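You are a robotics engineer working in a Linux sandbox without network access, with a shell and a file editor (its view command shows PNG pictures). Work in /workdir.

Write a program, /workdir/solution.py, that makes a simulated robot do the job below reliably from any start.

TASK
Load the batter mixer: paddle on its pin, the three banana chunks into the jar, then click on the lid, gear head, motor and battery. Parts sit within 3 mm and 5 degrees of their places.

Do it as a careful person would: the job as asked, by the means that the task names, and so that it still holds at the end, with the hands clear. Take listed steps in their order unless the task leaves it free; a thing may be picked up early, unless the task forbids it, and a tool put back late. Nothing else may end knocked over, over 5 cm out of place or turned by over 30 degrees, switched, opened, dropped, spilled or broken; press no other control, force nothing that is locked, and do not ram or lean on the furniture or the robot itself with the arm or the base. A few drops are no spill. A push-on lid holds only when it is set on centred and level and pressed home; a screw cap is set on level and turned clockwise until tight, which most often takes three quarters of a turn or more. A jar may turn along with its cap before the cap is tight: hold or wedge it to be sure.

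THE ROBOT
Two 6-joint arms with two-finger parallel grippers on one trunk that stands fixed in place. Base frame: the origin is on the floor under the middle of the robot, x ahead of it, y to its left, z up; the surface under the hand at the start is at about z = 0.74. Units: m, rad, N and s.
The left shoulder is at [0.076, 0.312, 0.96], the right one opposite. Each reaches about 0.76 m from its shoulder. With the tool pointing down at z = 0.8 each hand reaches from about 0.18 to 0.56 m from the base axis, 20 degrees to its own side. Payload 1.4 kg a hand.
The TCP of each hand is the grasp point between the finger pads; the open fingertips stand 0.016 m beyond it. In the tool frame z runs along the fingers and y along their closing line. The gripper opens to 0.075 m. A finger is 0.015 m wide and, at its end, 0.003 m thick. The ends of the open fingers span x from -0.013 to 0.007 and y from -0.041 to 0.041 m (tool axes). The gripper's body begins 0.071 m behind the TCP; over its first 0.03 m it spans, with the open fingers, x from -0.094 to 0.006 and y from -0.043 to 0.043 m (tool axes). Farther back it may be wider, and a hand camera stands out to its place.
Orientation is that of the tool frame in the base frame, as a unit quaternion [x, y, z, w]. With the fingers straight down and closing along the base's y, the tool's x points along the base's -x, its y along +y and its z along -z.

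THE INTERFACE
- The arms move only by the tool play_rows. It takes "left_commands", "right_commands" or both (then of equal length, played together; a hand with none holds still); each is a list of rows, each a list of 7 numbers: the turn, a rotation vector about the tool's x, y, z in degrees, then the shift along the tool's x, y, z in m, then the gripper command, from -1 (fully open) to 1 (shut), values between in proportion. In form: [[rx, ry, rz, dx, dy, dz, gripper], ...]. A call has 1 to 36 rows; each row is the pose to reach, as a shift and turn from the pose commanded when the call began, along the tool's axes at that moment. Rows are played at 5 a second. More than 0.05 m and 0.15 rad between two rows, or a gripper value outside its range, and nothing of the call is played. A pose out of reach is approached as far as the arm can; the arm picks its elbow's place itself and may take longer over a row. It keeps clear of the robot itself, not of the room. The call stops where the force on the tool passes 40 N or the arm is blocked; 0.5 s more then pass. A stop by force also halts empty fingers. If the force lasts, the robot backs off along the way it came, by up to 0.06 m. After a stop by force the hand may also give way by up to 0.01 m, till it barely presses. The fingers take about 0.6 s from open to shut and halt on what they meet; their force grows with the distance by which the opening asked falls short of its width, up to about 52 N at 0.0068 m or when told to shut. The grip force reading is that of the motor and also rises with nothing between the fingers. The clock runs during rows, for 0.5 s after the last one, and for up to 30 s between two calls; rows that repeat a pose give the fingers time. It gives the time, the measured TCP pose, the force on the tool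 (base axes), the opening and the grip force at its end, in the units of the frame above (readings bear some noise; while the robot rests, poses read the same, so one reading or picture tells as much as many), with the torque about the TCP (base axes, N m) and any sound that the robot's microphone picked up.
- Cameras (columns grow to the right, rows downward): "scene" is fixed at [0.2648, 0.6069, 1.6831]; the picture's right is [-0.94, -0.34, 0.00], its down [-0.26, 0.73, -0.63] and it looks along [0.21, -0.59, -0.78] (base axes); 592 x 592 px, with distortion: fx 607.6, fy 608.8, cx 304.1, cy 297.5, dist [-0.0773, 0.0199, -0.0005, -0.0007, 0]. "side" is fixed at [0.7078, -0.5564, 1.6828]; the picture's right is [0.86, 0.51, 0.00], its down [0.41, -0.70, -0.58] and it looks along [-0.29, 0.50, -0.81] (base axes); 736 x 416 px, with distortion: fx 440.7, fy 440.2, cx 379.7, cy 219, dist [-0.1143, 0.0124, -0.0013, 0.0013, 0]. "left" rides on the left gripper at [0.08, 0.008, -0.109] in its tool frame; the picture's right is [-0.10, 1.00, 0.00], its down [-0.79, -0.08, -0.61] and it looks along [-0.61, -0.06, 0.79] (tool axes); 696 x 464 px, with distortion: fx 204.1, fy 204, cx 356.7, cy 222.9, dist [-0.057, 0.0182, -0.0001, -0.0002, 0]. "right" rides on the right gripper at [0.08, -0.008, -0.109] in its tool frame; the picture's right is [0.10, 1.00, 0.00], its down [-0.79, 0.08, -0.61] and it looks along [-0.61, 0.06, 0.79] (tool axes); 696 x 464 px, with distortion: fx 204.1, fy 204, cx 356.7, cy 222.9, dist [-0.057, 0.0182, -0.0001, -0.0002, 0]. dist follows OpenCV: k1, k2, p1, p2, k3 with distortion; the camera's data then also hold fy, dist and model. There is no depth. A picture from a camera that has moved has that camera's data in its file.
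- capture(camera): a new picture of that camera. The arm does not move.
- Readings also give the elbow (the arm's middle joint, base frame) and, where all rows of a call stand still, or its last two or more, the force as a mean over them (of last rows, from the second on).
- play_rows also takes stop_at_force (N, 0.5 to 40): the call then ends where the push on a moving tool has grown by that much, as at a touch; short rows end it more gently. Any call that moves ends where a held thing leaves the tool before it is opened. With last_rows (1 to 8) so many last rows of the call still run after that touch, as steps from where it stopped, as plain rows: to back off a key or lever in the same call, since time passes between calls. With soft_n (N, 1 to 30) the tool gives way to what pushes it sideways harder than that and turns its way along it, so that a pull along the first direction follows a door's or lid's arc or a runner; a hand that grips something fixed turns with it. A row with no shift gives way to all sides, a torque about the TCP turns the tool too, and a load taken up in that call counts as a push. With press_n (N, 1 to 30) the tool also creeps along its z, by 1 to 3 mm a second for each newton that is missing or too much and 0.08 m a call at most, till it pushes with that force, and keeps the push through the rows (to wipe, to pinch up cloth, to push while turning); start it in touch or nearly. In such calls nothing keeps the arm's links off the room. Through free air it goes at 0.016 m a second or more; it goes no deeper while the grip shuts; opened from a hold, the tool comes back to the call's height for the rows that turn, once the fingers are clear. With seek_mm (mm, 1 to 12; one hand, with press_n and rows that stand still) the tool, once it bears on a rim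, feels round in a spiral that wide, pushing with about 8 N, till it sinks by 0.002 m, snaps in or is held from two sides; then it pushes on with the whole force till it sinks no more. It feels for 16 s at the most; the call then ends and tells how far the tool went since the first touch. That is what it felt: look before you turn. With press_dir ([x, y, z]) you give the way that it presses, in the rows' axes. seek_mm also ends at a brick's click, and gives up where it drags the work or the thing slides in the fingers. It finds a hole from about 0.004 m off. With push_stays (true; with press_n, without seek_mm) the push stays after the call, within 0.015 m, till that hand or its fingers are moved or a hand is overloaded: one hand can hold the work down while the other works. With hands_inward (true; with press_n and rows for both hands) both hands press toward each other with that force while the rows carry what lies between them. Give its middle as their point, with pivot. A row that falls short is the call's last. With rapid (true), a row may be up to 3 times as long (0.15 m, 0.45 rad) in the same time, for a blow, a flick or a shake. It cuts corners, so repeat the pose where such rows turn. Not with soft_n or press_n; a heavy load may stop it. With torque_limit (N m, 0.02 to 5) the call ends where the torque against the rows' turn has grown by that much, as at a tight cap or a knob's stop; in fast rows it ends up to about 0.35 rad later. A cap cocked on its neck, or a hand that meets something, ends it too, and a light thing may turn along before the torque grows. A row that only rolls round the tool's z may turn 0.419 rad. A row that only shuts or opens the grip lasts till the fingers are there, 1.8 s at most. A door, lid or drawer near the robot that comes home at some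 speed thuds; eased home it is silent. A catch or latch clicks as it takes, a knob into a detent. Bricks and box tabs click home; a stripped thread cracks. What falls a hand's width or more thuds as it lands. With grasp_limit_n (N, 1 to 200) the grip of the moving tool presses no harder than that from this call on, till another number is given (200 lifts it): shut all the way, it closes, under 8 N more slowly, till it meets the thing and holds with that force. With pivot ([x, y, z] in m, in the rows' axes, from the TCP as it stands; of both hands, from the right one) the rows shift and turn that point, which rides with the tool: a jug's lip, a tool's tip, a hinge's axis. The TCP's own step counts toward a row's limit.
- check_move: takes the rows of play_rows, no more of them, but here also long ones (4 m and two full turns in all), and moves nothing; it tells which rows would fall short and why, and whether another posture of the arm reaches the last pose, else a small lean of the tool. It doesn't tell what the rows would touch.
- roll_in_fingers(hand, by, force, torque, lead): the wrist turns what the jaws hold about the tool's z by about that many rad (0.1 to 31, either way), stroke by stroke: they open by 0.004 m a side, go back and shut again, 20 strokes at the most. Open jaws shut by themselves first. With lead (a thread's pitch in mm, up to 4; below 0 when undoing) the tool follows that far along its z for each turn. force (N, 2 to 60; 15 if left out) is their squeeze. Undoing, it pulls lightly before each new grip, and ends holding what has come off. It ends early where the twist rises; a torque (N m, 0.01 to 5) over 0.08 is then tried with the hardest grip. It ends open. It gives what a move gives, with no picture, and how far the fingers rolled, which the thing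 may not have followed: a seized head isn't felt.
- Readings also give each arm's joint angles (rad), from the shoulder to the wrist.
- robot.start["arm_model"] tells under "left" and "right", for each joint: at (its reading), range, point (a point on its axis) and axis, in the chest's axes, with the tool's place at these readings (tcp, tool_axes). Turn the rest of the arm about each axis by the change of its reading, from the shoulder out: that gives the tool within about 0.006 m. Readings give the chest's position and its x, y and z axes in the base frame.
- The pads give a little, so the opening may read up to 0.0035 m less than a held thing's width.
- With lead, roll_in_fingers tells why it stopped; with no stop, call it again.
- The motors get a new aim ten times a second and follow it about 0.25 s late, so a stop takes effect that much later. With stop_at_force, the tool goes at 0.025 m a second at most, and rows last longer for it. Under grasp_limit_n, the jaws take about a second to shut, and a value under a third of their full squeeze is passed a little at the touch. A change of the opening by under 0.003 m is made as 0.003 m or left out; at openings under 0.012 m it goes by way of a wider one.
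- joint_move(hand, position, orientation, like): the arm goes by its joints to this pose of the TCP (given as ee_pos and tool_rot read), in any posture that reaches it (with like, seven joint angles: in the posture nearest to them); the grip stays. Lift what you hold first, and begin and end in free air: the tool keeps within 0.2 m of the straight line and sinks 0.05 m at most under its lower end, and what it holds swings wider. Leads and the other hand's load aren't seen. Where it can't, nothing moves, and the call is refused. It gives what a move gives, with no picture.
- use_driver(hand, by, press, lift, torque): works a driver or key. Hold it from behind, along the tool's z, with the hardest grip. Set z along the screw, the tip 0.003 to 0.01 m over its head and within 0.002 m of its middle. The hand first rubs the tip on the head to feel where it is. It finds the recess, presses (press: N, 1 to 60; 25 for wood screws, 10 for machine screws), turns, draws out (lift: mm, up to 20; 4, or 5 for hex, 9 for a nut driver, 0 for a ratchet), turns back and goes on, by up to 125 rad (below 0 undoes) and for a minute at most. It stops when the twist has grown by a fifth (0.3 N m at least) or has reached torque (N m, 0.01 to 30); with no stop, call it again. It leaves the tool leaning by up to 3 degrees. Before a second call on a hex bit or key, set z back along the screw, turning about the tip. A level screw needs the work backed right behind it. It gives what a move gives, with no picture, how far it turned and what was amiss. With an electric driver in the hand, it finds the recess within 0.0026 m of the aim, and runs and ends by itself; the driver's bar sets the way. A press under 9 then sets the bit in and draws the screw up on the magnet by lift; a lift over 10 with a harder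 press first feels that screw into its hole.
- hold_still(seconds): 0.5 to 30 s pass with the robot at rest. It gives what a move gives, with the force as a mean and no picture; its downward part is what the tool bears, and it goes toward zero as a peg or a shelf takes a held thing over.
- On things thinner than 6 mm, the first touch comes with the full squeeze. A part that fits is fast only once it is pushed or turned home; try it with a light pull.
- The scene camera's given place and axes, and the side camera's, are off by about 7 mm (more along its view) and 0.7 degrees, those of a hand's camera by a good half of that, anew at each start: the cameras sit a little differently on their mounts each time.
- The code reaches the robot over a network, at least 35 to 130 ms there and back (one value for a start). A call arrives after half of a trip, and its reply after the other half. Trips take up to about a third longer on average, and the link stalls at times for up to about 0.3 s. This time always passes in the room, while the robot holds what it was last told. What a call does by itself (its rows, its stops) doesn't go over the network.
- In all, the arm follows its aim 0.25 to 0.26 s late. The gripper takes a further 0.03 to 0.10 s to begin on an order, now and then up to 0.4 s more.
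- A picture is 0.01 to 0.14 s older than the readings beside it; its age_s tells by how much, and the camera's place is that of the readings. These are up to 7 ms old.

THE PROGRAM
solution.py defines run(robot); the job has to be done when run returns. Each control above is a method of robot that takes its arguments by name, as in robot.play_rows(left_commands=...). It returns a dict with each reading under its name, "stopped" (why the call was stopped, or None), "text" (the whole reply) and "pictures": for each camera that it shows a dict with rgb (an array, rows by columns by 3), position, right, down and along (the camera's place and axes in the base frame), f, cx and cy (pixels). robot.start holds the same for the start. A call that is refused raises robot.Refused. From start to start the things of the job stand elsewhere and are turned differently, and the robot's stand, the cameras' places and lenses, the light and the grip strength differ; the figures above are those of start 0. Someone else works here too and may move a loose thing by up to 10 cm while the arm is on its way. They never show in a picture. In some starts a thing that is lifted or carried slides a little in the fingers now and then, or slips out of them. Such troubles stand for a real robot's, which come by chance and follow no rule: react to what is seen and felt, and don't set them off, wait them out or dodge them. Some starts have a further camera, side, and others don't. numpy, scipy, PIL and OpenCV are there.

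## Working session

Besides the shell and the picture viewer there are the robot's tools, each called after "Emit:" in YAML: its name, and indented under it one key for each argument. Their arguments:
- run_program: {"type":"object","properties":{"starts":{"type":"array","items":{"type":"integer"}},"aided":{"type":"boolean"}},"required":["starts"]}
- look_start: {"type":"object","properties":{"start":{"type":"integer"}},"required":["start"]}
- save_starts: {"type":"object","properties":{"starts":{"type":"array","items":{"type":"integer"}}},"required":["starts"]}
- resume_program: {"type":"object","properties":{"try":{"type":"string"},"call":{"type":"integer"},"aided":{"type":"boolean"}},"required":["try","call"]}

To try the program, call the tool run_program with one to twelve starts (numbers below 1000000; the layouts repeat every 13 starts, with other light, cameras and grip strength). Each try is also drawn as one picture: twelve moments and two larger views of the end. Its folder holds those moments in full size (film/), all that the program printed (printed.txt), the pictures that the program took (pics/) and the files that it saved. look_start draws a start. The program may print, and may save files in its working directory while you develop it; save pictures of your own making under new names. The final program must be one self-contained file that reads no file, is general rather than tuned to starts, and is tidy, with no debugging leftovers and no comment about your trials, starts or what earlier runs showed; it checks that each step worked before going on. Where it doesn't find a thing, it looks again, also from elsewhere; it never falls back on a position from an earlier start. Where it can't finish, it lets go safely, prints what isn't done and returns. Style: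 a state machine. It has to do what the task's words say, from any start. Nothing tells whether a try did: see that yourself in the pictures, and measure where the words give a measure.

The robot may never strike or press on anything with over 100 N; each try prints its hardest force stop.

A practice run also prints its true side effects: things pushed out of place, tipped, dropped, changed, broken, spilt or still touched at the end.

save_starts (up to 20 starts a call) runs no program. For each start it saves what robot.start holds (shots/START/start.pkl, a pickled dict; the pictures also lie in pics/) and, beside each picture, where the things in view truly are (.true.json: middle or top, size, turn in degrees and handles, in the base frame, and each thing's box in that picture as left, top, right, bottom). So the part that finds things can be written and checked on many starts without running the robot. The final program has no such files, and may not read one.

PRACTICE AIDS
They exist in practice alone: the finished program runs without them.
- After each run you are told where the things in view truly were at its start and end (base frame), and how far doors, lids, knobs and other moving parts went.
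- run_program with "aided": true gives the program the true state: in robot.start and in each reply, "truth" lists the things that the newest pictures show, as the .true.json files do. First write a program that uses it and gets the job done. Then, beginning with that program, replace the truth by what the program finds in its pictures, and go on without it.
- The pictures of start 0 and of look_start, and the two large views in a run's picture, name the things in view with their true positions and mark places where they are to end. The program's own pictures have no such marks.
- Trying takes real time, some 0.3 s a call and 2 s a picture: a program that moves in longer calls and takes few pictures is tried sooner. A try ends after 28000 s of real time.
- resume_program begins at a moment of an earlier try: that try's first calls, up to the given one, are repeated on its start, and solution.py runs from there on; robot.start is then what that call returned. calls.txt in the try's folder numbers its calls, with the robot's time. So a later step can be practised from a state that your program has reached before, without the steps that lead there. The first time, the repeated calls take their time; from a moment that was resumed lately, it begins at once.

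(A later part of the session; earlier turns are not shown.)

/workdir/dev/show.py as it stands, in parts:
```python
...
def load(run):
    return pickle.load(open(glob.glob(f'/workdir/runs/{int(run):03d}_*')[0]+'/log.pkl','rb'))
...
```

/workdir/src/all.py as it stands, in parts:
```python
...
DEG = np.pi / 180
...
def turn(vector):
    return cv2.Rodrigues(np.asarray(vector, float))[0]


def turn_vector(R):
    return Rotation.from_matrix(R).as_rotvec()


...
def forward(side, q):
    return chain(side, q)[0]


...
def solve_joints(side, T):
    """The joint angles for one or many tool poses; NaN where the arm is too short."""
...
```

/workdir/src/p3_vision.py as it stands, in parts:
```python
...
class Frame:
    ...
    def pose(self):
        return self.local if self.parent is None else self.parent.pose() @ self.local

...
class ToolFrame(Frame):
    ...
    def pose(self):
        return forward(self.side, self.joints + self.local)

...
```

```bash
cd /workdir; cat src/p3_vision.py
```

```text
# ---------------------------------------------------------------- pictures

def square(span, stride):
    """Offsets on a square grid."""
    count = int(span / stride)
    return np.mgrid[-count:count + 1, -count:count + 1].reshape(2, -1).T * stride


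class Picture:
    """One camera picture, prepared for finding edges and paints in it."""

    def __init__(self, data, frame):
        self.frame = frame
        self.focal = np.array([data["f"], data.get("fy", data["f"])])
        self.centre = np.array([data["cx"], data["cy"]])
        self.lens = np.array(data.get("dist", np.zeros(5)), float)
        rgb = np.asarray(data["rgb"], np.float32)[..., :3]
        self.size = np.array(rgb.shape[1::-1])
        self.light = cv2.GaussianBlur((rgb / 255) ** 2.2, (0, 0), 0.5)
        self.smooth = cv2.GaussianBlur(rgb, (0, 0), 0.7)
        self.paints = self.find_paints()
        gx, gy = [cv2.Sobel(self.smooth, -1, *axes) / 8 for axes in ((1, 0), (0, 1))]
        xx, xy, yy = [cv2.GaussianBlur((a * b).sum(axis=2), (0, 0), 1.0) for a, b in ((gx, gx), (gx, gy), (gy, gy))]
        self.grain = np.dstack([xx - yy, 2 * xy]) / (xx + yy + 25)[..., None]

    def find_paints(self):
        """For each paint a measure that is about 0 on the wood in view and 1 or more on that paint."""
        red, green, blue = np.log(cv2.GaussianBlur(self.smooth, (0, 0), 0.6) + 6).transpose(2, 0, 1)
        a, b = red - green, green - blue
        wood = (a > 0.06) & (a < 0.34) & (b > 0.16) & (green > 4.1)
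        if wood.sum() < 2000:
            wood = green > 0
        bright = green - np.percentile(green[wood], 70)
        ruddy, tint = a - 0.3 * np.clip(b, 0, 1), a + b + 0.45 * bright
        ruddy, tint = ruddy - np.median(ruddy[wood]), tint - np.median(tint[wood])
        maps = np.ones(a.shape + (7,), np.float32)
        maps[..., TEAL] = np.minimum((0.08 - a) / 0.22, (b + 0.1) / 0.08)
        maps[..., ORANGE] = np.minimum(ruddy / 0.09, (bright + 1.6) / 0.4)
        maps[..., DARK] = (-0.3 - bright) / 0.55
        maps[..., WHITE] = np.minimum(np.minimum(-tint / 0.18, (a + 0.22) / 0.12), (bright + 1.1) / 0.4)
        maps[..., BANANA] = np.minimum(np.minimum(-ruddy / 0.05, (a + 0.14) / 0.1), np.minimum(b - 0.04, (bright + 1.2) / 4) / 0.1)
        maps[..., BLUE] = np.minimum((0.16 - b) / 0.16, (bright + 1.3) / 0.4)
        return np.clip(maps, -0.5, 1.8)

    def project(self, points):
        """Pixels of points given in the camera's frame; what lies behind or far aside goes off the picture."""
        depth = np.maximum(points[..., 2], 0.01)
        x, y = np.clip(points[..., 0] / depth, -3, 3), np.clip(points[..., 1] / depth, -3, 3)
        k1, k2, p1, p2, k3 = self.lens
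        r2 = x * x + y * y
        bent = np.minimum(r2, 1.6 * np.sum((self.size / 2 / self.focal) ** 2))
        gain = 1 + bent * (k1 + bent * (k2 + bent * k3))
        pixels = np.stack([x * gain + 2 * p1 * x * y + p2 * (r2 + 2 * x * x),
                           y * gain + p1 * (r2 + 2 * y * y) + 2 * p2 * x * y], axis=-1) * self.focal + self.centre
        return np.where(points[..., 2:] > 0.02, pixels, -1000.0)

    def contains(self, pixels, margin=3):
        return ((pixels > margin) & (pixels < self.size - 1 - margin)).all(axis=-1)

    @staticmethod
    def sample(image, pixels, way=cv2.INTER_LINEAR):
        return cv2.remap(image, pixels.astype(np.float32), None, way, borderMode=cv2.BORDER_REPLICATE)

    def paint_at(self, pixels, paints):
        index = np.clip(np.round(pixels).astype(int), 0, self.size - 1)
        return self.paints[index[..., 1], index[..., 0], paints]

    def paint_fit(self, pixels, normals, paints):
        """Near 1 where the right paint lies just inside an edge and ends there."""
        inside, outside = self.paint_at(pixels - 2 * normals, paints), self.paint_at(pixels + 2 * normals, paints)
        return np.where(paints == ANY, 0.8, np.clip(0.5 + 1.5 * (inside - outside), 0, 1) * np.clip(0.45 + inside, 0.1, 1))

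    def match(self, places, normals, paints):
        """For each row of places that an outline's points may have, how well the picture agrees."""
        facing = np.column_stack([normals[:, 0] ** 2 - normals[:, 1] ** 2, 2 * normals[:, 0] * normals[:, 1]])
        edge = np.maximum((self.sample(self.grain, places) * facing).sum(axis=2), -0.2)
        return (edge * (0.1 + self.paint_fit(places, normals, paints)) * self.contains(places)).mean(axis=1)

    def best_shift(self, trace, reach):
        """The shift in pixels that best lays a traced outline on the picture."""
        pick, best = trace.few(120), np.zeros(2)
        for span, stride in ((reach, max(1.5, reach / 20)), (2, 1)):
            shifts = best + square(span, stride)
            scores = self.match(trace.pixels[pick] + shifts[:, None], trace.normals[pick], trace.paints[pick])
            best = shifts[np.argmax(scores * (1 - 0.15 * ((shifts / max(reach, 4)) ** 2).sum(axis=1)))]
        return best

    def find_edges(self, trace, reach):
        """For each traced point, how far out along its normal the edge lies, and how sure that is."""
        offsets = np.arange(-np.ceil(reach) - 2, np.ceil(reach) + 2.1, 0.5)
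        normals = trace.normals[:, None]
        places = trace.pixels[:, None] + offsets[:, None] * normals
        along = normals[..., ::-1] * [1, -1]
        light = sum(self.sample(self.light, places + k * along, cv2.INTER_CUBIC) for k in (-1, 0, 1))
        smooth = sum(self.sample(self.smooth, places + k * along) for k in (-1, 1)) / 2
        slope = np.linalg.norm(light[:, 4:-2] - light[:, 2:-4], axis=2)
        before, peak, after = slope[:, :-2], slope[:, 1:-1], slope[:, 2:]
        contrast = np.linalg.norm(smooth[:, 6:-2] - smooth[:, 2:-6], axis=2)
        offsets, places = offsets[4:-4], places[:, 4:-4]
        paint = 0.1 + self.paint_fit(places, normals, trace.paints[:, None])
        merit = ((peak >= before) & (peak > after)) * np.sqrt(np.clip(contrast - 4, 0, 60)) * paint
        chosen = np.arange(len(merit)), np.argmax(merit * np.exp(-0.5 * (offsets / reach / 0.8) ** 2), axis=1)
        refined = 0.25 * (before - after)[chosen] / np.minimum((before - 2 * peak + after)[chosen], -1e-9)
        sure = (merit[chosen] > 0) * np.clip((contrast[chosen] - 5) / 12, 0, 1) * np.minimum(1.25 * paint[chosen], 1)
        return offsets[chosen[1]] + np.clip(refined, -0.25, 0.25), sure


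class Trace:
    """Where a shape's edges should show in a picture, and how a shift or turn of the shape moves them."""

    def __init__(self, picture, shape, T, screens=(), spacing=2.5):
        camera = picture.frame.pose()
        eye, to_camera = camera[:3, 3], inverse(camera)
        self.scale = picture.focal[0] / max(np.linalg.norm(T[:3, 3] - eye), 0.1)
        own_eye = apply(inverse(T), eye)
        outline = shape.outline(own_eye, spacing / self.scale)
        keep = np.flatnonzero(~shape.hides(outline.points, own_eye))
        whole = max(len(keep), 1)
        points = apply(T, outline.points)
        keep = keep[picture.contains(picture.project(apply(to_camera, points[keep])), 5)]
        for screen, place in screens:
            keep = keep[~screen.hides(apply(place, points[keep]), apply(place, eye))]
        points = self.points = points[keep]
        self.share, self.paints = len(keep) / whole, outline.paints[keep]
        self.pixels = picture.project(apply(to_camera, points))
        self.motion = np.stack([picture.project(apply(to_camera, points + 1e-5 * e)) - self.pixels for e in np.eye(3)], 2) / 1e-5
        tangents = np.einsum("nij,nj->ni", self.motion, outline.tangents[keep] @ T[:3, :3].T)
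        inwards = np.einsum("nij,nj->ni", self.motion, outline.inwards[keep] @ T[:3, :3].T)
        normals = unit(tangents)[:, ::-1] * [1, -1]
        self.normals = np.where(((normals * inwards).sum(axis=1) > 0)[:, None], -normals, normals)
        pull = np.einsum("ni,nij->nj", self.normals, self.motion)
        self.rows = np.hstack([pull, np.cross(points - T[:3, 3], pull)])

    def few(self, count):
        return np.linspace(0, len(self.pixels) - 1, min(len(self.pixels), count)).astype(int)

    def usable(self):
        return len(self.pixels) >= 16 and self.share > 0.25


# ---------------------------------------------------------------- what is where

SIGHT = 0.52


class Frame:
    """A pose relative to a parent frame; its six errors are a block of the world's state."""

    def __init__(self, parent, local):
        self.parent, self.local = parent, local

    def pose(self):
        return self.local if self.parent is None else self.parent.pose() @ self.local

    def lineage(self):
        return [self] + (self.parent.lineage() if self.parent else [])

    def effect(self, point):
        """Shift of a point and turn, in base axes, for each of the six errors."""
        T = self.pose()
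        effect = np.kron(np.eye(2), T[:3, :3])
        effect[:3, 3:] = np.cross(T[:3, :3].T, point - T[:3, 3]).T
        return effect

    def correct(self, start, errors):
        self.local = start @ pose(turn(errors[3:]), errors[:3])


class ToolFrame(Frame):
    """The true pose of a tool: the joints as read, plus an unknown offset on each."""

    def __init__(self, side, joints):
        super().__init__(None, np.zeros(6))
        self.side, self.joints = side, joints

    def pose(self):
        return forward(self.side, self.joints + self.local)

    def effect(self, point):
        return jacobian(self.side, self.joints + self.local, point)

    def correct(self, start, errors):
        self.local = start + errors


class Thing(Frame):
    def __init__(self, kind, local):
        super().__init__(None, local)
        self.kind, self.shape = kind, kind.shape

    def middle(self):
        return apply(self.pose(), UP * self.shape.height / 2)


class Estimate:
    """A Kalman filter over the poses of the tools, cameras and things, fed with edges."""

    def __init__(self):
        self.frames, self.covariance = [], np.zeros((0, 0))

    def block(self, frame):
        first = 6 * self.frames.index(frame)
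        return slice(first, first + 6)

    def add(self, frame):
        self.frames.append(frame)
        self.covariance = np.pad(self.covariance, (0, 6))
        return frame

    def remove(self, frame):
        for axis in (0, 1):
            self.covariance = np.delete(self.covariance, self.block(frame), axis)
        self.frames.remove(frame)

    def save(self):
        return list(self.frames), [frame.local for frame in self.frames], self.covariance.copy()

    def restore(self, saved):
        self.frames, self.covariance = list(saved[0]), saved[2].copy()
        for frame, local in zip(self.frames, saved[1]):
            frame.local = local

    def widen(self, frame, spread):
        self.covariance[self.block(frame), self.block(frame)] += np.diag(np.square(spread))

    def loosen(self, frame, shift, tilt, about=None, axes=np.eye(3)):
        """Add doubt about a frame: shifts along and turns round the given axes, about a point."""
        about = frame.pose()[:3, 3] if about is None else about
        spread = np.concatenate([np.broadcast_to(shift, 3), np.broadcast_to(tilt, 3)])
        root = np.linalg.solve(frame.effect(about), np.kron(np.eye(2), axes) * spread)
        self.covariance[self.block(frame), self.block(frame)] += root @ root.T

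    def sensitivity(self, frame, other, point):
        """How the state's errors move a frame relative to another (None: the base)."""
        matrix = np.zeros((6, len(self.covariance)))
        for sign, end in ((1, frame), (-1, other)):
            for link in end.lineage() if end else []:
                matrix[:, self.block(link)] += sign * link.effect(point)
        return matrix

    def attach(self, frame, parent):
        """Let a frame ride on another parent from now on."""
        T = frame.pose()
        change = np.eye(len(self.covariance))
        change[self.block(frame)] = np.linalg.solve(frame.effect(T[:3, 3]), self.sensitivity(frame, parent, T[:3, 3]))
        self.covariance = change @ self.covariance @ change.T
        frame.parent, frame.local = parent, T if parent is None else inverse(parent.pose()) @ T

    def fit(self, picture, frame, shape, screens=(), enough=0.5):
        """Fit a shape to a picture. Returns the share of its edges found, or None if it is not in view.

        The state takes the fit up only if that share is enough.
        """
        saved, errors = self.save(), np.zeros(len(self.covariance))
        floor = np.diag(np.square([0.08 * MM] * 3 + [0.2 * DEG] * 3))
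        quality = 0
        for reach in (None, 6, 4, 3, 2, 1.5, 1.5):
            T = frame.pose()
            trace = Trace(picture, shape, T, screens)
            if not trace.usable():
                self.restore(saved)
                return None if reach is None else 0
            link = self.sensitivity(frame, picture.frame, T[:3, 3])
            prior, done = link @ self.covariance @ link.T, link @ errors
            doubt = np.sqrt(np.einsum("ni,ij,nj->n", trace.rows, prior, trace.rows).max())
            if reach is None:
                offsets = trace.normals @ picture.best_shift(trace, np.clip(3 * doubt, 3, 60))
                sure, tolerance = np.full(len(offsets), min(1, 5 / len(offsets))), 1000
            else:
                reach = min(reach, 1.5 + 3 * doubt)
                offsets, sure = picture.find_edges(trace, reach)
                tolerance = 0.45 * reach
            rows = np.column_stack([trace.rows, trace.paints != ANY])
            misfit = offsets
            for _ in range(4):
                weights = sure / (1 + (misfit / tolerance) ** 2) ** 2 / (0.25 * max(reach or 4, 2)) ** 2
                normal, drive = rows.T @ (rows * weights[:, None]), rows.T @ (weights * offsets)
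                bias = normal[6, :6] / (normal[6, 6] + 0.2 ** -2)
                damping = np.linalg.inv(np.eye(6) + (normal[:6, :6] - np.outer(bias, normal[6, :6])) @ floor)
                weight = damping @ (normal[:6, :6] - np.outer(bias, normal[6, :6]))
                gain = np.linalg.inv(np.eye(6) + weight @ prior)
                pull = gain @ (damping @ (drive[:6] - bias * drive[6]) + weight @ done)
                misfit = offsets - trace.rows @ (prior @ pull - done)
            spread = self.covariance @ link.T
            errors = spread @ pull
            for each, start in zip(self.frames, saved[1]):
                each.correct(start, errors[self.block(each)])
            quality = np.mean(sure * np.exp(-0.5 * (misfit / 0.7) ** 2))
        surprise = pull @ prior @ pull
        quality /= max(1, (surprise / 25) ** 0.25)
        if quality < enough:
            self.restore(saved)
        else:
            self.covariance = self.covariance - spread @ gain @ weight @ spread.T
            self.covariance = (self.covariance + self.covariance.T) / 2
        return quality


def resting_turns(kind, fallen):
    """Ways in which a thing may lie, as (turn, height of its patch over the surface)."""
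    height, radius = kind.patch[0], kind.shape.radius
    ways = [(rz(a), height) for a in np.arange(8 if kind is PADDLE else 1) * 22.5 * DEG]
    if kind in (JAR, SAUCER):
        return ways
    if kind in (GEAR, BATTERY) or fallen:
        ways += [(rz(a) @ ry(25 * DEG), height) for a in np.arange(6) * 60 * DEG]
    if kind in (MOTOR, BATTERY) or (fallen and kind is not LID):
        ways += [(rz(a) @ ry(90 * DEG) @ rz(90 * DEG), kind.grip_radius) for a in np.arange(20) * 18 * DEG]
    if fallen and radius > kind.shape.height / 2:
        ways += [(rx(np.pi), kind.shape.height - height)]
    return ways


def propose(picture, kind, screens, allowed, fallen):
    """Poses at which a kind of thing may be in a picture, the likeliest first."""
    cell = 4 * MM
    grid = np.mgrid[0.15:0.8:cell, -0.75:0.75:cell].transpose(1, 2, 0)
    level, (_, inner, outer) = BOARD_TOP - 3 * MM, kind.patch
    radii = np.hypot(*np.mgrid[-24:25, -24:25]) * cell
    patch, round_it = (radii >= inner) & (radii <= outer), (radii > outer + 14 * MM) & (radii < outer + 30 * MM)
    kernel = patch / patch.sum() - round_it / round_it.sum()
    paint = np.clip(picture.paints[..., kind.paint], 0, 1.4)
    to_camera, eye = inverse(picture.frame.pose()), picture.frame.pose()[:3, 3]
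    ways, found = resting_turns(kind, fallen), []

    def slide(T):
        score = 0
        for span, coarse in ((24 * MM + outer / 2, 2.4), (6 * MM, 1.2)):
            trace = Trace(picture, kind.shape, T, screens, spacing=3)
            if len(trace.pixels) < 12:
                return 0, T
            pick = trace.few(70)
            shifts = np.pad(square(span, max(coarse / trace.scale, span / 18)), ((0, 0), (0, 1)))
            places = picture.project(apply(to_camera, trace.points[pick] + shifts[:, None]))
            scores = picture.match(places, trace.normals[pick], trace.paints[pick])
            T, score = shifted(T, shifts[np.argmax(scores)]), scores.max()
            if score < 0.2:
                break
        return (score - 0.2) * np.sqrt(len(trace.pixels)), T

    for height in sorted({height for _, height in ways}):
        places = np.dstack([grid, np.full(grid.shape[:2], level + height)])
        pixels = picture.project(apply(to_camera, places))
        response = cv2.filter2D(picture.sample(paint, pixels), -1, kernel) * (picture.contains(pixels) & allowed(grid))
        peaks = (response >= cv2.dilate(response, np.ones((11, 11)))) & (response > 0.08)
        seeds = places[peaks][np.argsort(-response[peaks])]
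        for screen, place in screens:
            seeds = seeds[~screen.hides(apply(place, seeds + UP * 0.01), apply(place, eye))]
        turns = [R for R, each in ways if each == height]
        for seed in seeds[:4 if kind.paint in (TEAL, ORANGE) else 12]:
            tried = [slide(pose(R, seed - R[:, 2] * kind.patch[0])) for R in turns]
            found += sorted(tried, key=lambda each: -each[0])[:4]
    found = [T for score, T in sorted(found, key=lambda each: -each[0]) if score > 0 and allowed(T[:2, 3])]
    return [T for i, T in enumerate(found) if not any(abs((T - other) * [0.02, 0.02, 0.02, 1]).max() < 0.003 for other in found[:i])]


class Scene(Estimate):
    """The two tools with their cameras, the board, and the things found so far."""

    def __init__(self, joints):
        super().__init__()
        self.tools = {side: self.add(ToolFrame(side, joints[side])) for side in SIDES}
        self.cameras = {side: self.add(Frame(self.tools[side], camera_mount(side))) for side in SIDES}
        self.widths = dict.fromkeys(SIDES, OPENING)
        self.board = None
        for side in SIDES:
            self.widen(self.tools[side], np.array([1, 1.2, 1.2, 1.8, 1.5, 1.8]) * DEG)
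            self.loosen(self.cameras[side], 2.5 * MM, 0.45 * DEG)

    def things(self, kind=None):
        return [frame for frame in self.frames if isinstance(frame, Thing) and kind in (None, frame.kind)]

    def one(self, kind):
        return next(iter(self.things(kind)), None)

    def move(self, side, joints, width):
        """Take up new joint readings; play in the gears and sag make the offsets less certain."""
        tool = self.tools[side]
        travel = abs(joints - tool.joints)
        self.widen(tool, np.minimum(0.5 * travel, 0.15 * DEG) + np.sqrt(travel.max()) * 0.4 * DEG)
        tool.joints, self.widths[side] = joints, width

    def arm_blocks(self, side):
        return arm_blocks(side, self.tools[side].joints + self.tools[side].local, self.widths[side])

    def screens(self, picture, but=None):
        """All that may stand between a camera and a thing."""
        screens = [(thing.shape, thing.pose()) for thing in self.things() if thing is not but and thing.kind is not SAUCER]
        for side in SIDES:
            screens += self.arm_blocks(side)[:6 if picture.frame is self.cameras[side] else None]
        return [(shape, inverse(T)) for shape, T in screens]

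    def align_camera(self, picture, side):
        return self.fit(picture, self.tools[side], finger_edges(self.widths[side]), enough=0.6)

    def refit(self, picture, thing, enough=None):
        """Fit a known thing to a picture. Returns how well it shows: 0 if not well enough, None if it is out of view."""
        enough = enough or thing.kind.enough
        quality = self.fit(picture, thing, thing.shape, self.screens(picture, thing), enough)
        return quality and quality * (quality >= enough)

    def over_board(self, point):
        """How far a point lies inside the board's outline; below zero outside."""
        return 1 if self.board is None else (BOARD_SIZE - abs(apply(inverse(self.board), point)[:2])).min()

    def set_down(self, kind, T):
        """Add a thing near a pose, resting on the surface there."""
        thing = self.add(Thing(kind, T))
        inside, slope = self.over_board(thing.middle()), angle_between(T[:3, 2], UP)
        leans = 10 * DEG < slope < 70 * DEG
        level = BOARD_TOP if inside > 0 else TABLE_TOP
        level += 5 * MM * (kind is CHUNK and inside > 0)
        doubt = 7 * MM if leans or abs(inside) < 20 * MM else 3 * MM if kind is CHUNK else 0.7 * MM
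        thing.local = lifted(T, level - apply(T, kind.shape.skin)[:, 2].min())
        tilt = 12 * DEG if leans else 0.4 * DEG if kind is JAR else 1.5 * DEG
        self.loosen(thing, [15 * MM, 15 * MM, doubt], [tilt, tilt, 12 * DEG], thing.middle())
        return thing

    def find(self, pictures, kind, allowed, fallen=False, guesses=()):
        """Search pictures for one more thing of a kind, and add the likeliest."""
        others = [thing for thing in self.things() if thing.parent is None and thing.kind not in (SAUCER, PEG)]
        saved, fits = self.save(), []
        for picture in pictures:
            screens, eye = self.screens(picture), picture.frame.pose()[:2, 3]

            def vacant(grid):
                free = allowed(grid) & (np.linalg.norm(grid - eye, axis=-1) < SIGHT)
                for other in others:
                    size = min(other.shape.radius, other.kind.patch[2] + 5 * MM)
                    free = free & (np.linalg.norm(grid - other.middle()[:2], axis=-1) > size + 0.5 * kind.patch[2])
                return free

            for T in [*guesses, *propose(picture, kind, screens, vacant, fallen)[:8]]:
                thing = self.set_down(kind, T)
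                quality = self.fit(picture, thing, kind.shape, screens, kind.enough) or 0
                if quality >= kind.enough:
                    evidence = (quality - 0.3) * len(Trace(picture, kind.shape, thing.pose(), screens).pixels)
                    fits.append((evidence * (1.05 if T[2, 2] > 0.99 else 1), self.save()))
                self.restore(saved)
        if not fits:
            return None
        self.restore(max(fits, key=lambda each: each[0])[1])
        return self.frames[-1]

    def find_board(self, pictures):
        """Find the board as the rectangle that is lighter than the table round it."""
        flanks = np.array([(x * BOARD_SIZE[0], y, 0, x, 0, 0) for x in (1, -1) for y in np.linspace(-0.3, 0.3, 40)])
        ends = np.array([(x, y * BOARD_SIZE[1], 0, 0, y, 0) for y in (1, -1) for x in np.linspace(-0.09, 0.09, 20)])
        views = [(inverse(picture.frame.pose()), picture) for picture in pictures]

        def score(edge, x, y, heading):
            probes = np.array([-6, -14, -24, 6, 14, 24])[:, None, None] * MM
            points, total = apply(pose(rz(heading), (x, y, BOARD_TOP)), edge[:, :3] + probes * edge[:, 3:]), 0
            for to_camera, picture in views:
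                pixels = picture.project(apply(to_camera, points))
                light = np.log(picture.sample(picture.smooth, pixels)[..., 1] + 6)
                wood = (picture.paint_at(pixels[:3], WHITE) < 0.6) & picture.contains(pixels).all(axis=0)
                total += (np.tanh((light[:3] - light[3:]) / 0.25) * wood * (light[3:] > light[:3] - 1)).sum()
            return total

        best = np.array([0.53, 0.0, 0.0])
        for edge, spans in ((flanks, (0.12, 0, 0.1)), (ends, (0, 0.22, 0)), (flanks, (0.012, 0, 0.012)), (ends, (0, 0.012, 0))):
            grid = [np.linspace(-span, span, 31 if span > 0.05 else 9) if span else [0] for span in spans]
            best = max((best + each for each in itertools.product(*grid)), key=lambda each: score(edge, *each))
        self.board = pose(rz(best[2]), (*best[:2], BOARD_TOP))
```

```bash
cd /workdir; cat src/p5_plan.py; cat dev/rp.py; ls dev runs
```

```text
# ---------------------------------------------------------------- planning

OTHER = {"left": "right", "right": "left"}
SPINS = np.array([pose(rz(angle)) for angle in np.arange(36) * 10 * DEG])
HAND_CORNERS = {side: np.vstack([PALM.corners, CUFF.corners, CAMERA_CASE[side].corners]) for side in SIDES}
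DETOURS = np.pad([(-0.15, 0, 0), (-0.3, 0.1, 0.1), (-0.3, 0.3, 0), (-0.55, 0.25, 0.2), (-0.6, 0.6, -0.1), (-0.9, 0.6, 0.2),
                  (0, -0.3, 0.3), (0, -0.6, 0.6)], ((0, 0), (1, 2)))
LEAFLET_FOOT, LEAFLET_LEAN = 0.135, 0.35
STAGING_COST, HOVER, ABOVE = 2.0, 4 * MM, 30 * MM

Pick = namedtuple("Pick", "cost side grasp opening staged")


def lookout(side, inward, reach, height, tilt):
    """Joint angles with the hand swung in toward the robot's middle and leaning forward, both by degrees."""
    heading = SIDES[side] * inward * DEG
    place = shoulder(side) * [1, 1, 0] + [reach * np.cos(heading), reach * np.sin(heading), height]
    return solve_joints(side, pose(leaning(heading, tilt * DEG), place))


PARKED = {side: lookout(side, 0, 0.33, 0.97, 32) for side in SIDES}


def strain(q):
    """How awkward postures are; without end where they leave no room for corrections."""
    roomy = ((q > JOINT_LOW + [0.1, 0.1, 0.28, 0.1, 0.4, 0.1]) & (q < JOINT_HIGH - [0.1, 0.1, 0.2, 0.1, 0.4, 0.1])).all(axis=-1)
    cost = (0.6 * (q[..., 4] - np.pi / 2) ** 2 + 0.15 * q[..., 5] ** 2 + 4 * np.maximum(1.0 - q[..., 2], 0) ** 2
            + np.maximum(q[..., 2] - 2.3, 0) ** 2)
    return np.where(roomy, cost, np.inf)


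def crowding(slack):
    cost = 0.4 * np.maximum(1 - slack / (5 * MM), 0) ** 2 + np.maximum(-slack / MM, 0)
    return np.where(slack > -7 * MM, cost, np.inf)


class Room:
    """What one arm has to keep clear of, at some opening and perhaps with a thing in hand."""

    def __init__(self, scene, side, width, skip=(), others=None, close=()):
        self.side, self.width, self.board = side, width, inverse(scene.board)
        tool = scene.tools[side]
        things = [thing for thing in scene.things() if thing not in skip and thing.kind is not SAUCER]
        held = [apply(thing.local, thing.shape.skin) for thing in things if thing.parent is tool]
        self.load = held[0] if held else np.zeros((0, 3))
        self.things = [(thing.shape, inverse(thing.pose()), apply(thing.pose(), thing.shape.skin), thing.middle(),
                        0 if any(frame in close for frame in thing.lineage()) else 5 * MM)
                       for thing in things if thing.parent is not tool]
        other = scene.tools[OTHER[side]]
        others = [other.joints + other.local] if others is None else others
        self.blocks = [(block, inverse(T), apply(T, block.middle)) for q in others for block, T in arm_blocks(other.side, q, OPENING)]
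        self.leaflet = max([LEAFLET_FOOT] + [apply(self.board, each[2])[:, 0].max() for each in self.things])
        self.tips = np.vstack([apply(place, block.corners) for block, place in gripper_blocks(width)[:4]] + [HAND_CORNERS[side]])

    def floor_slack(self, points, margins):
        local = apply(self.board, points)
        behind = self.leaflet + LEAFLET_LEAN * local[..., 2] - local[..., 0] + 10 * MM + np.maximum(abs(local[..., 1]) - 0.36, 0)
        return (np.minimum(np.minimum(points[..., 2] - TABLE_TOP, BOARD.distance(local)), behind) - margins).min(axis=-1)

    def rough_slack(self, tools):
        """Room between the hand and the table, board or leaflet, for many tool poses at once."""
        points = np.einsum("nij,kj->nki", tools[:, :3, :3], self.tips) + tools[:, None, :3, 3]
        return self.floor_slack(points, 0.04 * np.linalg.norm(self.tips, axis=1))

    def slack(self, q):
        """Room to spare round the arm, beyond a margin that grows with the distance from the fingers."""
        T, blocks = forward(self.side, q), arm_blocks(self.side, q, self.width)
        points = np.vstack([apply(place, block.points) for block, place in blocks] + [apply(T, self.load)])
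        margins = np.minimum(0.04 * np.linalg.norm(points - T[:3, 3], axis=1), 15 * MM)
        slack = min(self.floor_slack(points, margins), 40 * MM)
        for shape, back, skin, middle, berth in self.things:
            near = np.linalg.norm(points - middle, axis=1) < 0.13
            if near.any():
                gaps = [block.distance(apply(inverse(place), skin)).min() - margin * MM
                        for (block, place), margin in zip(blocks, (0, 1, 0, 1, 3, 4, 4))]
                slack = min(slack, min(*gaps, (shape.distance(apply(back, points[near])) - margins[near]).min()) - berth)
        for block, back, middle in self.blocks:
            near = np.linalg.norm(points - middle, axis=1) < block.span + 0.07
            if near.any():
                slack = min(slack, block.distance(apply(back, points[near])).min() - 25 * MM)
        return slack

    def rough_cost(self, ways, extra=0.0):
        """For rows of tool poses, what it costs to reach all of a row, leaving the things aside."""
        cost = np.zeros(ways.shape[:-3]) + extra
        for stage in range(ways.shape[-3]):
            left = np.isfinite(cost)
            cost[left] += strain(solve_joints(self.side, ways[left, stage])) / ways.shape[-3]
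        left = np.isfinite(cost)
        cost[left] += crowding(self.rough_slack(ways[left, 0]))
        return cost

    def choose(self, ways, extra=0.0, check=None, tries=150):
        """Of rows of tool poses, the cheapest whose poses are all clear: (cost, index), or (inf, None)."""
        rough, best = self.rough_cost(ways, extra), (np.inf, None)
        for i in np.argsort(rough)[:tries]:
            if rough[i] >= best[0]:
                break
            cost = rough[i]
            for q in solve_joints(self.side, ways[i]):
                if cost < best[0]:
                    cost += 0.5 * crowding(self.slack(q))
            if cost < best[0] and check:
                cost += check(i)
            best = min(best, (cost, i), key=lambda each: each[0])
        return best

    def route(self, start, goal):
        """Joint waypoints to a goal that keep clear of everything, or None."""
        ends = [(forward(self.side, q)[:3, 3], min(self.slack(q), 20 * MM) - 2 * MM) for q in (start, goal)]

        def clear(a, b):
            points = np.linspace(a, b, int(2.5 * steps_between(self.side, a, b)) + 2)[1:]
            for q in points[np.argsort(np.arange(len(points)) % 4)]:
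                place = forward(self.side, q)[:3, 3]
                if self.slack(q) < min(18 * MM, *(slack + 0.1 * np.linalg.norm(place - end) for end, slack in ends)):
                    return False
            return True

        def detours(q, moves):
            points = np.clip(q + moves, JOINT_LOW + 0.1, JOINT_HIGH - 0.1)
            return [q] + [point for point in points if clear(q, point)]

        if clear(start, goal):
            return [goal]
        shuffle = np.random.default_rng(0).normal
        for moves in (DETOURS, *(DETOURS * shuffle(1, 0.3, DETOURS.shape) + shuffle(0, 0.2, DETOURS.shape) for _ in range(4))):
            pairs = sorted(itertools.product(detours(start, moves), detours(goal, moves)),
                           key=lambda pair: abs(pair[0] - start).sum() + abs(pair[1] - goal).sum())
            for a, b in pairs[1:]:
                if clear(a, b):
                    return [a, b, goal]
        return None


def stand_off(tools):
    """Where the hand looks from before it reaches for a thing."""
    return shifted(tools, 22 * MM * UP - 55 * MM * tools[..., :3, 2])


def lift_height(kind):
    return 50 * MM if kind is PADDLE else 35 * MM


def picking(tools, kind):
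    return np.stack([tools, (tools + stand_off(tools)) / 2, stand_off(tools), lifted(tools, lift_height(kind))], axis=-3)


def clear_height(kind):
    """How far over its seat a part is well clear of the jar and of what is on it."""
    return JAR.shape.height - kind.seat + ABOVE / 2 if kind is PADDLE else kind.travel + ABOVE


def seating(tools, kind):
    return np.stack([tools, lifted(tools, clear_height(kind))], axis=-3)


def grasps(kind):
    """Tool poses in a thing's frame, closing across its axis, each with how little it is liked."""
    options = [(pose(leaning(0, lean * DEG), UP * height) @ pose(p=-UP * short * MM),
                0.15 * rank + 0.06 * short + 0.15 * ((abs(lean) - 40) / 30) ** 2)
               for lean in range(-75, 151, 5)
               for rank, height in enumerate(kind.grip_heights) for short in (0, 5, 10)]
    return np.array([grasp for grasp, _ in options]), np.array([cost for _, cost in options])


def fit_to_press(grasp, leeway):
    """Whether the tool leans so that it can press the thing home and its camera can watch."""
    return abs(np.arctan2(-grasp[2, 0], -grasp[2, 2]) - 47.5 * DEG) < 27.5 * DEG + leeway and abs(grasp[2, 1]) < 0.1


class Planner:
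    """Finds how to hold a thing so that it can be fitted, if need be after setting it down another way."""

    def __init__(self, scene, thing):
        self.scene, self.thing, self.kind = scene, thing, thing.kind
        self.grasps, self.liking = grasps(self.kind)
        self.rooms = {side: Room(scene, side, self.kind.opening, [thing], [PARKED[OTHER[side]]], scene.things(JAR))
                      for side in SIDES}
        self.seat = scene.one(JAR).pose() @ pose(p=UP * self.kind.seat)
        self.fitting = {side: np.array([self.fitting_cost(side, grasp) for grasp in self.grasps]) for side in SIDES}
        self.stages = None

    def fitting_cost(self, side, grasp):
        if self.kind is CHUNK:
            return 0.0 if np.isfinite(self.rooms[side].rough_cost(self.over_jar(side)[:, None])).any() else np.inf
        if not fit_to_press(grasp, 1 * DEG):
            return np.inf
        return 2 * self.rooms[side].choose(seating(self.seat @ SPINS @ grasp, self.kind), tries=3)[0]

    def over_jar(self, side):
        place = apply(self.seat, UP * (JAR.shape.height + 50 * MM))
        return np.array([pose(leaning(bearing(side, place), tilt * DEG), place) for tilt in (30, 50, 65)])

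    def staging_places(self):
        """Free poses on the table before the board, each with what it costs to go on from there."""
        if self.stages is None:
            turns = [rz(angle) @ ry(90 * DEG) for angle in np.arange(12) * 30 * DEG] * (self.kind is not LID)
            turns += [np.eye(3)] * (self.kind is not PADDLE)
            spots = apply(self.scene.board, [(-0.19, y, 0) for y in np.arange(-3, 4) * 0.1]) * [1, 1, 0]
            others = [thing.middle() * [1, 1, 0] for thing in self.scene.things() if thing is not self.thing]
            spots = [spot for spot in spots if all(np.linalg.norm(spot - other) > 0.125 for other in others)]
            skin = self.kind.shape.skin
            places = np.array([pose(R, spot - R[:, 2] * self.kind.shape.height / 2 * [1, 1, 0]
                                    + UP * (TABLE_TOP - (skin @ R[2]).min())) for spot in spots for R in turns])
            onward = np.full(len(places), np.inf)
            for side in SIDES:
                total = self.liking + self.fitting[side]
                for i in np.argsort(total)[:min(12, np.isfinite(total).sum())]:
                    onward = np.minimum(onward, total[i] + self.staging_costs(side, places, self.grasps[i]).min(axis=1))
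            self.stages = places[np.isfinite(onward)], onward[np.isfinite(onward)]
        return self.stages

    def staging_costs(self, side, places, grasp):
        return self.rooms[side].rough_cost(picking(places[:, None] @ SPINS @ grasp, self.kind)[:, :, ::2])

    def holds(self):
        """Tool poses round the thing as it rests, with each one's grasp and how far it is off square."""
        T = self.thing.pose()
        lying = abs(T[2, 2]) < 0.5
        if lying:
            T = T @ pose(rz(np.arctan2(T[2, 1], T[2, 0])))
        tools, grasp = (T @ SPINS @ self.grasps[:, None]).reshape(-1, 4, 4), np.repeat(np.arange(len(self.grasps)), len(SPINS))
        keep = (tools[:, 2, 2] < -0.2) & (abs(tools[:, 2, 1]) < 0.55)
        skews = np.repeat([0, -10, 10, -20, 20, -27, 27] if lying else [0], keep.sum())
        tools, grasp = np.resize(tools[keep], (len(skews), 4, 4)), np.resize(grasp[keep], len(skews))
        for skew in set(skews):
            tools[skews == skew, :3, :3] = rz(skew * DEG) @ tools[skews == skew, :3, :3]
        return tools, grasp, abs(skews)

    def pick(self, hand=None, like=None):
        """The cheapest way to take the thing up, or None; if given, with that hand and turned much like that pose."""
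        (tools, grasp, skews), options = self.holds(), []
        if hand:
            alike = np.einsum("nij,ij->n", tools[:, :3, :3], like[:3, :3]) > 1 + 2 * np.cos(13 * DEG)
            tools, grasp, skews = tools[alike], grasp[alike], skews[alike]
        ways = picking(tools, self.kind)
        for staged, side in itertools.product((False, True), [hand] if hand else SIDES):
            if staged and (any(each.cost < STAGING_COST + 1 for each in options) or not len(self.staging_places()[0])):
                break
            opening = OPENING if staged and self.kind.grip_radius > 20 * MM else self.kind.opening
            room = Room(self.scene, side, opening, others=[PARKED[OTHER[side]]], close=[self.thing])
            if staged:
                (places, onward), known = self.staging_places(), {}

                def later(i):
                    if grasp[i] not in known:
                        known[grasp[i]] = (self.staging_costs(side, places, self.grasps[grasp[i]]).min(axis=1) + onward).min()
                    return known[grasp[i]] - onward.min()

                cost, index = room.choose(ways, STAGING_COST + onward.min() + self.liking[grasp] + 0.04 * skews, later, 1500)
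            else:
                cost, index = room.choose(ways, np.where(skews, np.inf, (self.liking + self.fitting[side])[grasp]), tries=600)
            if index is not None:
                options.append(Pick(cost, side, inverse(self.thing.pose()) @ tools[index], opening, staged))
        return min(options, key=lambda each: each.cost, default=None)

    def seat_pose(self, side):
        """The pose of the tool with the held thing on its seat, or None if this hold will not do."""
        grasp = inverse(self.thing.local)
        ways = seating(self.seat @ SPINS @ grasp, self.kind)
        cost, index = self.rooms[side].choose(ways)
        return ways[index, 0] if cost < 6 and fit_to_press(grasp, 10 * DEG) else None

    def stage_pose(self, side):
        """The pose of the tool with the held thing set down for a better grasp, or None."""
        places, onward = self.staging_places()
        if not len(places):
            return None
        ways = picking((places[:, None] @ SPINS @ inverse(self.thing.local)).reshape(-1, 4, 4), self.kind)
        index = self.rooms[side].choose(ways, np.repeat(onward, len(SPINS)))[1]
        return None if index is None else ways[index, 0]


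def drop_pose(scene, side, chunk, taken):
    """A low tool pose from which a chunk falls into the jar away from the paddle and from earlier chunks."""
    jar, room = scene.one(JAR).pose(), Room(scene, side, 2 * CHUNK.grip_radius + 6 * MM, close=scene.things(JAR))
    in_hand, heading = apply(chunk.local, UP * CHUNK.shape.height / 2), bearing(side, jar[:3, 3])
    tools, costs = [], []
    for around, depth, swing, tilt in itertools.product(range(0, 360, 20), (30, 20, 10, 0), (-30, 0, 30), range(15, 70, 10)):
        spot = rz(around * DEG) @ [29 * MM, 0, JAR.shape.height - depth * MM]
        R = leaning(heading + swing * DEG, tilt * DEG)
        tools.append(pose(R, apply(jar, spot) - R @ in_hand))
        costs.append(0.025 * (30 - depth) + sum(3 * max(0, 1 - np.hypot(*(spot - each)[:2]) / (40 * MM)) for each in taken))
    tools = np.array(tools)
    index = room.choose(np.stack([tools, shifted(tools, UP * 20 * MM), shifted(tools, UP * 65 * MM)], 1), np.array(costs), tries=500)[1]
    return None if index is None else tools[index]


def vantage(scene, side, target, others, across=None):
    """Joint angles from which a hand's camera sees a place from near by, clear of some postures of the other arm.

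    With `across`, it looks as nearly as it can at right angles to that direction.
    """
    room, mount = Room(scene, side, OPENING, others=others), inverse(camera_mount(side))
    screens = [(block, inverse(T)) for block, T in arm_blocks(OTHER[side], others[0], 50 * MM)]
    ring = target + 20 * MM * SPINS[::6, :3, 0]
    cameras, costs = [], []
    for heading, dip, distance, aside in itertools.product(np.arange(-130, 131, 10) * DEG, (14, 26, 40),
                                                           (0.16, 0.19, 0.22, 0.26, 0.31), (-32, -16, 0, 16, 32)):
        sight = rz(heading) @ ry(dip * DEG)[:, 0]
        R = rz(heading + aside * DEG) @ ry((70 + dip) * DEG) @ rz(90 * DEG)
        cameras.append(pose(R, target - sight * distance))
        skew = 1 if across is None else max(abs(np.cross(unit(across * [1, 1, 0]), rz(heading)[:, 0])[2]), 0.1)
        costs.append(8 * distance / skew + 0.005 * dip + 0.003 * abs(aside))

    def hidden(i):
        return 2 * np.any([block.hides(apply(back, ring), apply(back, cameras[i][:3, 3])) for block, back in screens], axis=0).mean()

    tools = np.array(cameras) @ mount
    index = room.choose(tools[:, None], np.array(costs), hidden, tries=600)[1]
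    return None if index is None else solve_joints(side, tools[index])
from lib import *
src=open('/workdir/dev/debug.py').read();exec(src[:src.index('def L(*a)')])
def pics(run):
    return pickle.load(open(glob.glob(f'/workdir/runs/{run}/pics.pkl')[0],'rb'))
def rgb(e): return cv2.imdecode(e['png'],1)
def get(e,when='after'):
    S=load_scene(e.get(when) or e['before']);return S,Picture(dict(e['pic'],rgb=rgb(e)),S.cameras[e['side']])
def drawn(e,sc=1,box=None,when='after',dots=True):
    S,p=get(e,when);tr=[Trace(p,t.shape,t.pose(),S.screens(p,t),4) for t in S.things() if t.kind is not PEG] if dots else []
    im=overlay(rgb(e),tr,sc,box)
    if S.board is not None and box is None:
        u=p.project(apply(inverse(p.frame.pose())@S.board,[(x*.12,y,0) for x in(1,-1) for y in np.linspace(-.43,.43,30)]+[(x,y*.43,0) for y in(1,-1) for x in np.linspace(-.12,.12,12)]))
        for v in u: cv2.circle(im,tuple((v*sc).astype(int).tolist()),1,(0,0,255),-1)
    return cv2.rotate(im,cv2.ROTATE_180)
if __name__=='__main__':
    a=sys.argv;ims=[];lab=[];sc=float(os.environ.get('SC',1));box=eval(os.environ.get('BOX','None'))
    for spec in a[1:]:
        run,idx=spec.split(':');P=pics(run)
        for i in eval('['+idx+']'): ims.append(drawn(P[i],sc,box,os.environ.get('WHEN','after'),not os.environ.get('RAW')));lab.append(f"{run} {i} {P[i]['state']} {P[i]['side']}")
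    sheet(ims,cols=int(os.environ.get('COLS',2)),labels=lab)
dev:
ba.py
ba4.pkl
ba4_1.5.pkl
ba4_1.pkl
ba4_2.2.pkl
base.py
c1.py
c2.py
c3.py
c4.py
cal.py
cams4.pkl
cams4b.pkl
d1.pkl
d1.py
d2.pkl
d2.py
d3.pkl
d3.py
debug.py
e1.py
e2.py
e3.py
e4.py
e5.py
e6.py
g1.pkl
g1.py
k1.pkl
k1.py
k2.pkl
k2.py
lay.py
lays.pkl
lays.py
lib.py
m1.py
mk.sh
plot.py
rp.py
show.py
t1.py
t2.pkl
t2.py
t3.py
t4.py
t5.py
t6.py
t7.py
t8.py
t9.py
xp.py

runs:
003_start0
004_start0
005_start1
006_start1
007_start1
008_start1
009_start1
010_start111
010_start125
010_start13
010_start139
010_start153
010_start168
010_start27
010_start41
010_start55
010_start69
010_start83
010_start97
011_start0
011_start14
011_start28
011_start42
012_start0
013_start1
```

```bash
cd /workdir/dev; cat lib.py; cat > a1.py <<'E'
from lib import *
C=pickle.load(open('/workdir/runs/013_start1/calls.pkl','rb'))
for c,nx in zip(C,C[1:]+[None]):
    if c['n']>=114:
        s='left';b=c['before'][s];T0=forward(s,b)
        row=c['k']['left_commands'][-1]
        T=T0@pose(turn(np.array(row[:3])*DEG),row[3:6]);aim=solve_joints(s,T);q=c['q'][s];M=forward(s,q)
        print(c['n'],'aim-meas mm',(T[:3,3]-M[:3,3])*1000,'rot',turn_vector(T[:3,:3]@M[:3,:3].T)/DEG,'lag',(aim-q)/DEG,'F',c['r']['left_force'],'M',c['r']['left_moment'],'q',q/DEG)
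print(C[-1]['r']['text'])
E
OMP_NUM_THREADS=1 python3 a1.py; cat ../runs/013_start1/printed.txt; tail -15 ../runs/013_start1/calls.txt | cut -c1-200
```

```text
import sys,os,glob,pickle,json,time
import numpy as np
def source(upto=99): return ''.join(open(f).read() for f in sorted(glob.glob('/workdir/src/p[0-9]*.py')) if int(os.path.basename(f)[1])<=upto)
exec(compile(source(),'/workdir/src/all.py','exec'))
open('/workdir/src/all.py','w').write(source())
from show import sheet,load,caps
np.set_printoptions(precision=2,suppress=True,linewidth=170)
NAMES={'mixer jar':JAR,'mixing paddle':PADDLE,'banana chunk':CHUNK,'splash lid':LID,'gear head':GEAR,'motor unit':MOTOR,'battery pack':BATTERY,'banana saucer':SAUCER}
def true_pose(t):
    R=rz(t['yaw']*DEG)@ry(t['tilt']*DEG);p=np.array(t['centre'])-R[:,2]*t['size'][2]/2
    if t['tilt']==0: p[2]=t['foot_top_z'][0]
    return pose(R,p)
def things(i):
    th={}
    for f in glob.glob(f'/workdir/shots/{i}/pics/*.true.json'):
        for t in json.load(open(f))['things']: th[t['name'],tuple(t['centre'])]=t
    return list(th.values())
def start(i): return pickle.load(open(f'/workdir/shots/{i}/start.pkl','rb'))
STARTS=sorted(map(int,os.listdir('/workdir/shots')))
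def overlay(rgb,traces,sc=2,box=None):
    x0=y0=0
    if box is not None:
        x0,y0=max(0,int(box[0])),max(0,int(box[1]));rgb=rgb[y0:int(box[3]),x0:int(box[2])]
    im=cv2.resize(np.ascontiguousarray(rgb),None,fx=sc,fy=sc,interpolation=cv2.INTER_CUBIC)
    for t in traces:
        for u in t.pixels: cv2.circle(im,tuple(np.round(((u-[x0,y0]+.5)*sc-.5)*16).astype(int).tolist()),int(8+sc*2),(255,0,0),-1,cv2.LINE_AA,4)
    return im
def layout(L):
    th={}
    for i in STARTS:
        if i%13==L:
            for t in things(i): th.setdefault((t['name'],tuple(np.round(np.array(t['centre'][:2])/.03)) if 'chunk' in t['name'] else 0),(i,t))
    return th
114 aim-meas mm [ -1.03   3.31 -15.79] rot [ 0.58  0.49 -0.29] lag [-0.24  1.28  1.21 -1.76 -0.19 -0.56] F [1.4, -1.5, 3.5] M [0.09, 0.07, 0.03] q [31.72 42.7  82.81 11.58 89.72  0.92]
117 aim-meas mm [-13.42   8.66 -29.34] rot [ 2.42  3.97 -0.17] lag [-0.07  2.12  1.05  1.49 -0.17 -0.16] F [-3.2, 1.4, 4.1] M [-0.06, 0.06, -0.02] q [31.74 43.32 83.16 11.09 89.71  0.92]
118 aim-meas mm [-36.28  22.85 -59.41] rot [ 5.99  9.66 -0.13] lag [-0.05  3.98  2.36  5.03 -0.08 -0.16] F [1.3, -1.8, 10.6] M [0.06, 0.09, 0.06] q [31.71 43.51 83.2  11.11 89.6   0.92]
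119 aim-meas mm [-64.78  41.4  -90.19] rot [10.28 16.45 -0.07] lag [-0.11  6.41  3.46  9.53 -0.01 -0.21] F [0.5, -1.0, 17.0] M [0.04, 0.12, 0.04] q [31.75 43.53 83.73 10.89 89.51  0.97]
120 aim-meas mm [ -95.     60.58 -114.3 ] rot [14.39 22.96 -0.01] lag [-0.14  8.69  4.71 13.71  0.09 -0.21] F [-0.3, -1.4, 22.8] M [0.09, 0.05, 0.0] q [31.76 43.72 84.1  10.99 89.39  0.97]
121 aim-meas mm [-126.99   81.22 -129.24] rot [18.37 29.31  0.06] lag [-0.21 10.39  6.22 17.98  0.14 -0.22] F [0.1, -0.8, 26.6] M [0.05, 0.0, 0.03] q [31.82 44.48 84.2  11.   89.32  0.98]
122 aim-meas mm [-167.13  105.2  -161.65] rot [23.74 38.49  0.15] lag [-0.22 14.42  7.64 23.16 -0.05 -0.05] F [-1.7, 1.4, 3.2] M [0.07, 0.07, 0.03] q [31.81 42.91 84.41 10.1  89.49  0.8 ]
time: 125.4
left_ee_pos: [0.5357, 0.0024, 0.8459]
left_tool_rot: [0.251, 0.897, -0.106, 0.348]
left_force: [-1.7, 1.4, 3.2]
left_moment: [0.07, 0.07, 0.03]
left_grip_width: 0.0149
left_grip_force: 59.6
left_joint angles: [0.555, 0.749, 0.0, 1.473, 0.176, 1.562, 0.014]
left_elbow: [0.2299, 0.1949, 1.1529]
right_ee_pos: [0.5363, -0.1138, 0.8797]
right_tool_rot: [-0.113, 0.872, 0.089, 0.468]
right_force: [-0.5, -0.3, 0.5]
right_moment: [0.01, -0.01, 0.05]
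right_grip_width: 0.0749
right_grip_force: 0.0
right_joint angles: [0.382, 0.438, 0.0, 2.016, -0.307, 1.625, 0.094]
right_elbow: [0.1828, -0.2509, 1.1992]
left joints allow a turn about the tool's z of: [2.094, -2.094]
chest position: [-0.0, -0.0, 0.9599]
chest axes: [[1.0, 0.0001, 0.0], [-0.0001, 1.0, 0.0], [0.0, 0.0, 1.0]]
stops so far: 1
stopped in row 3 (left hand): the arm was blocked; the commanded pose is now the measured one
Setback: the left arm stopped: stopped in row 3 (left hand): the arm was blocked; the commanded pose is now the measured one
Not done: paddle, banana chunk, banana chunk, banana chunk, lid, gear head, motor, battery
left to do 8 calls 122 real 180
108 109.2 s play_rows
109 109.3 s capture
110 110.0 s capture
111 111.1 s play_rows
112 111.9 s play_rows
113 112.7 s play_rows
114 116.7 s play_rows
115 116.8 s capture
116 117.4 s capture
117 118.8 s play_rows
118 120.0 s play_rows
119 121.2 s play_rows
120 122.5 s play_rows
121 123.7 s play_rows
122 125.4 s play_rows
```

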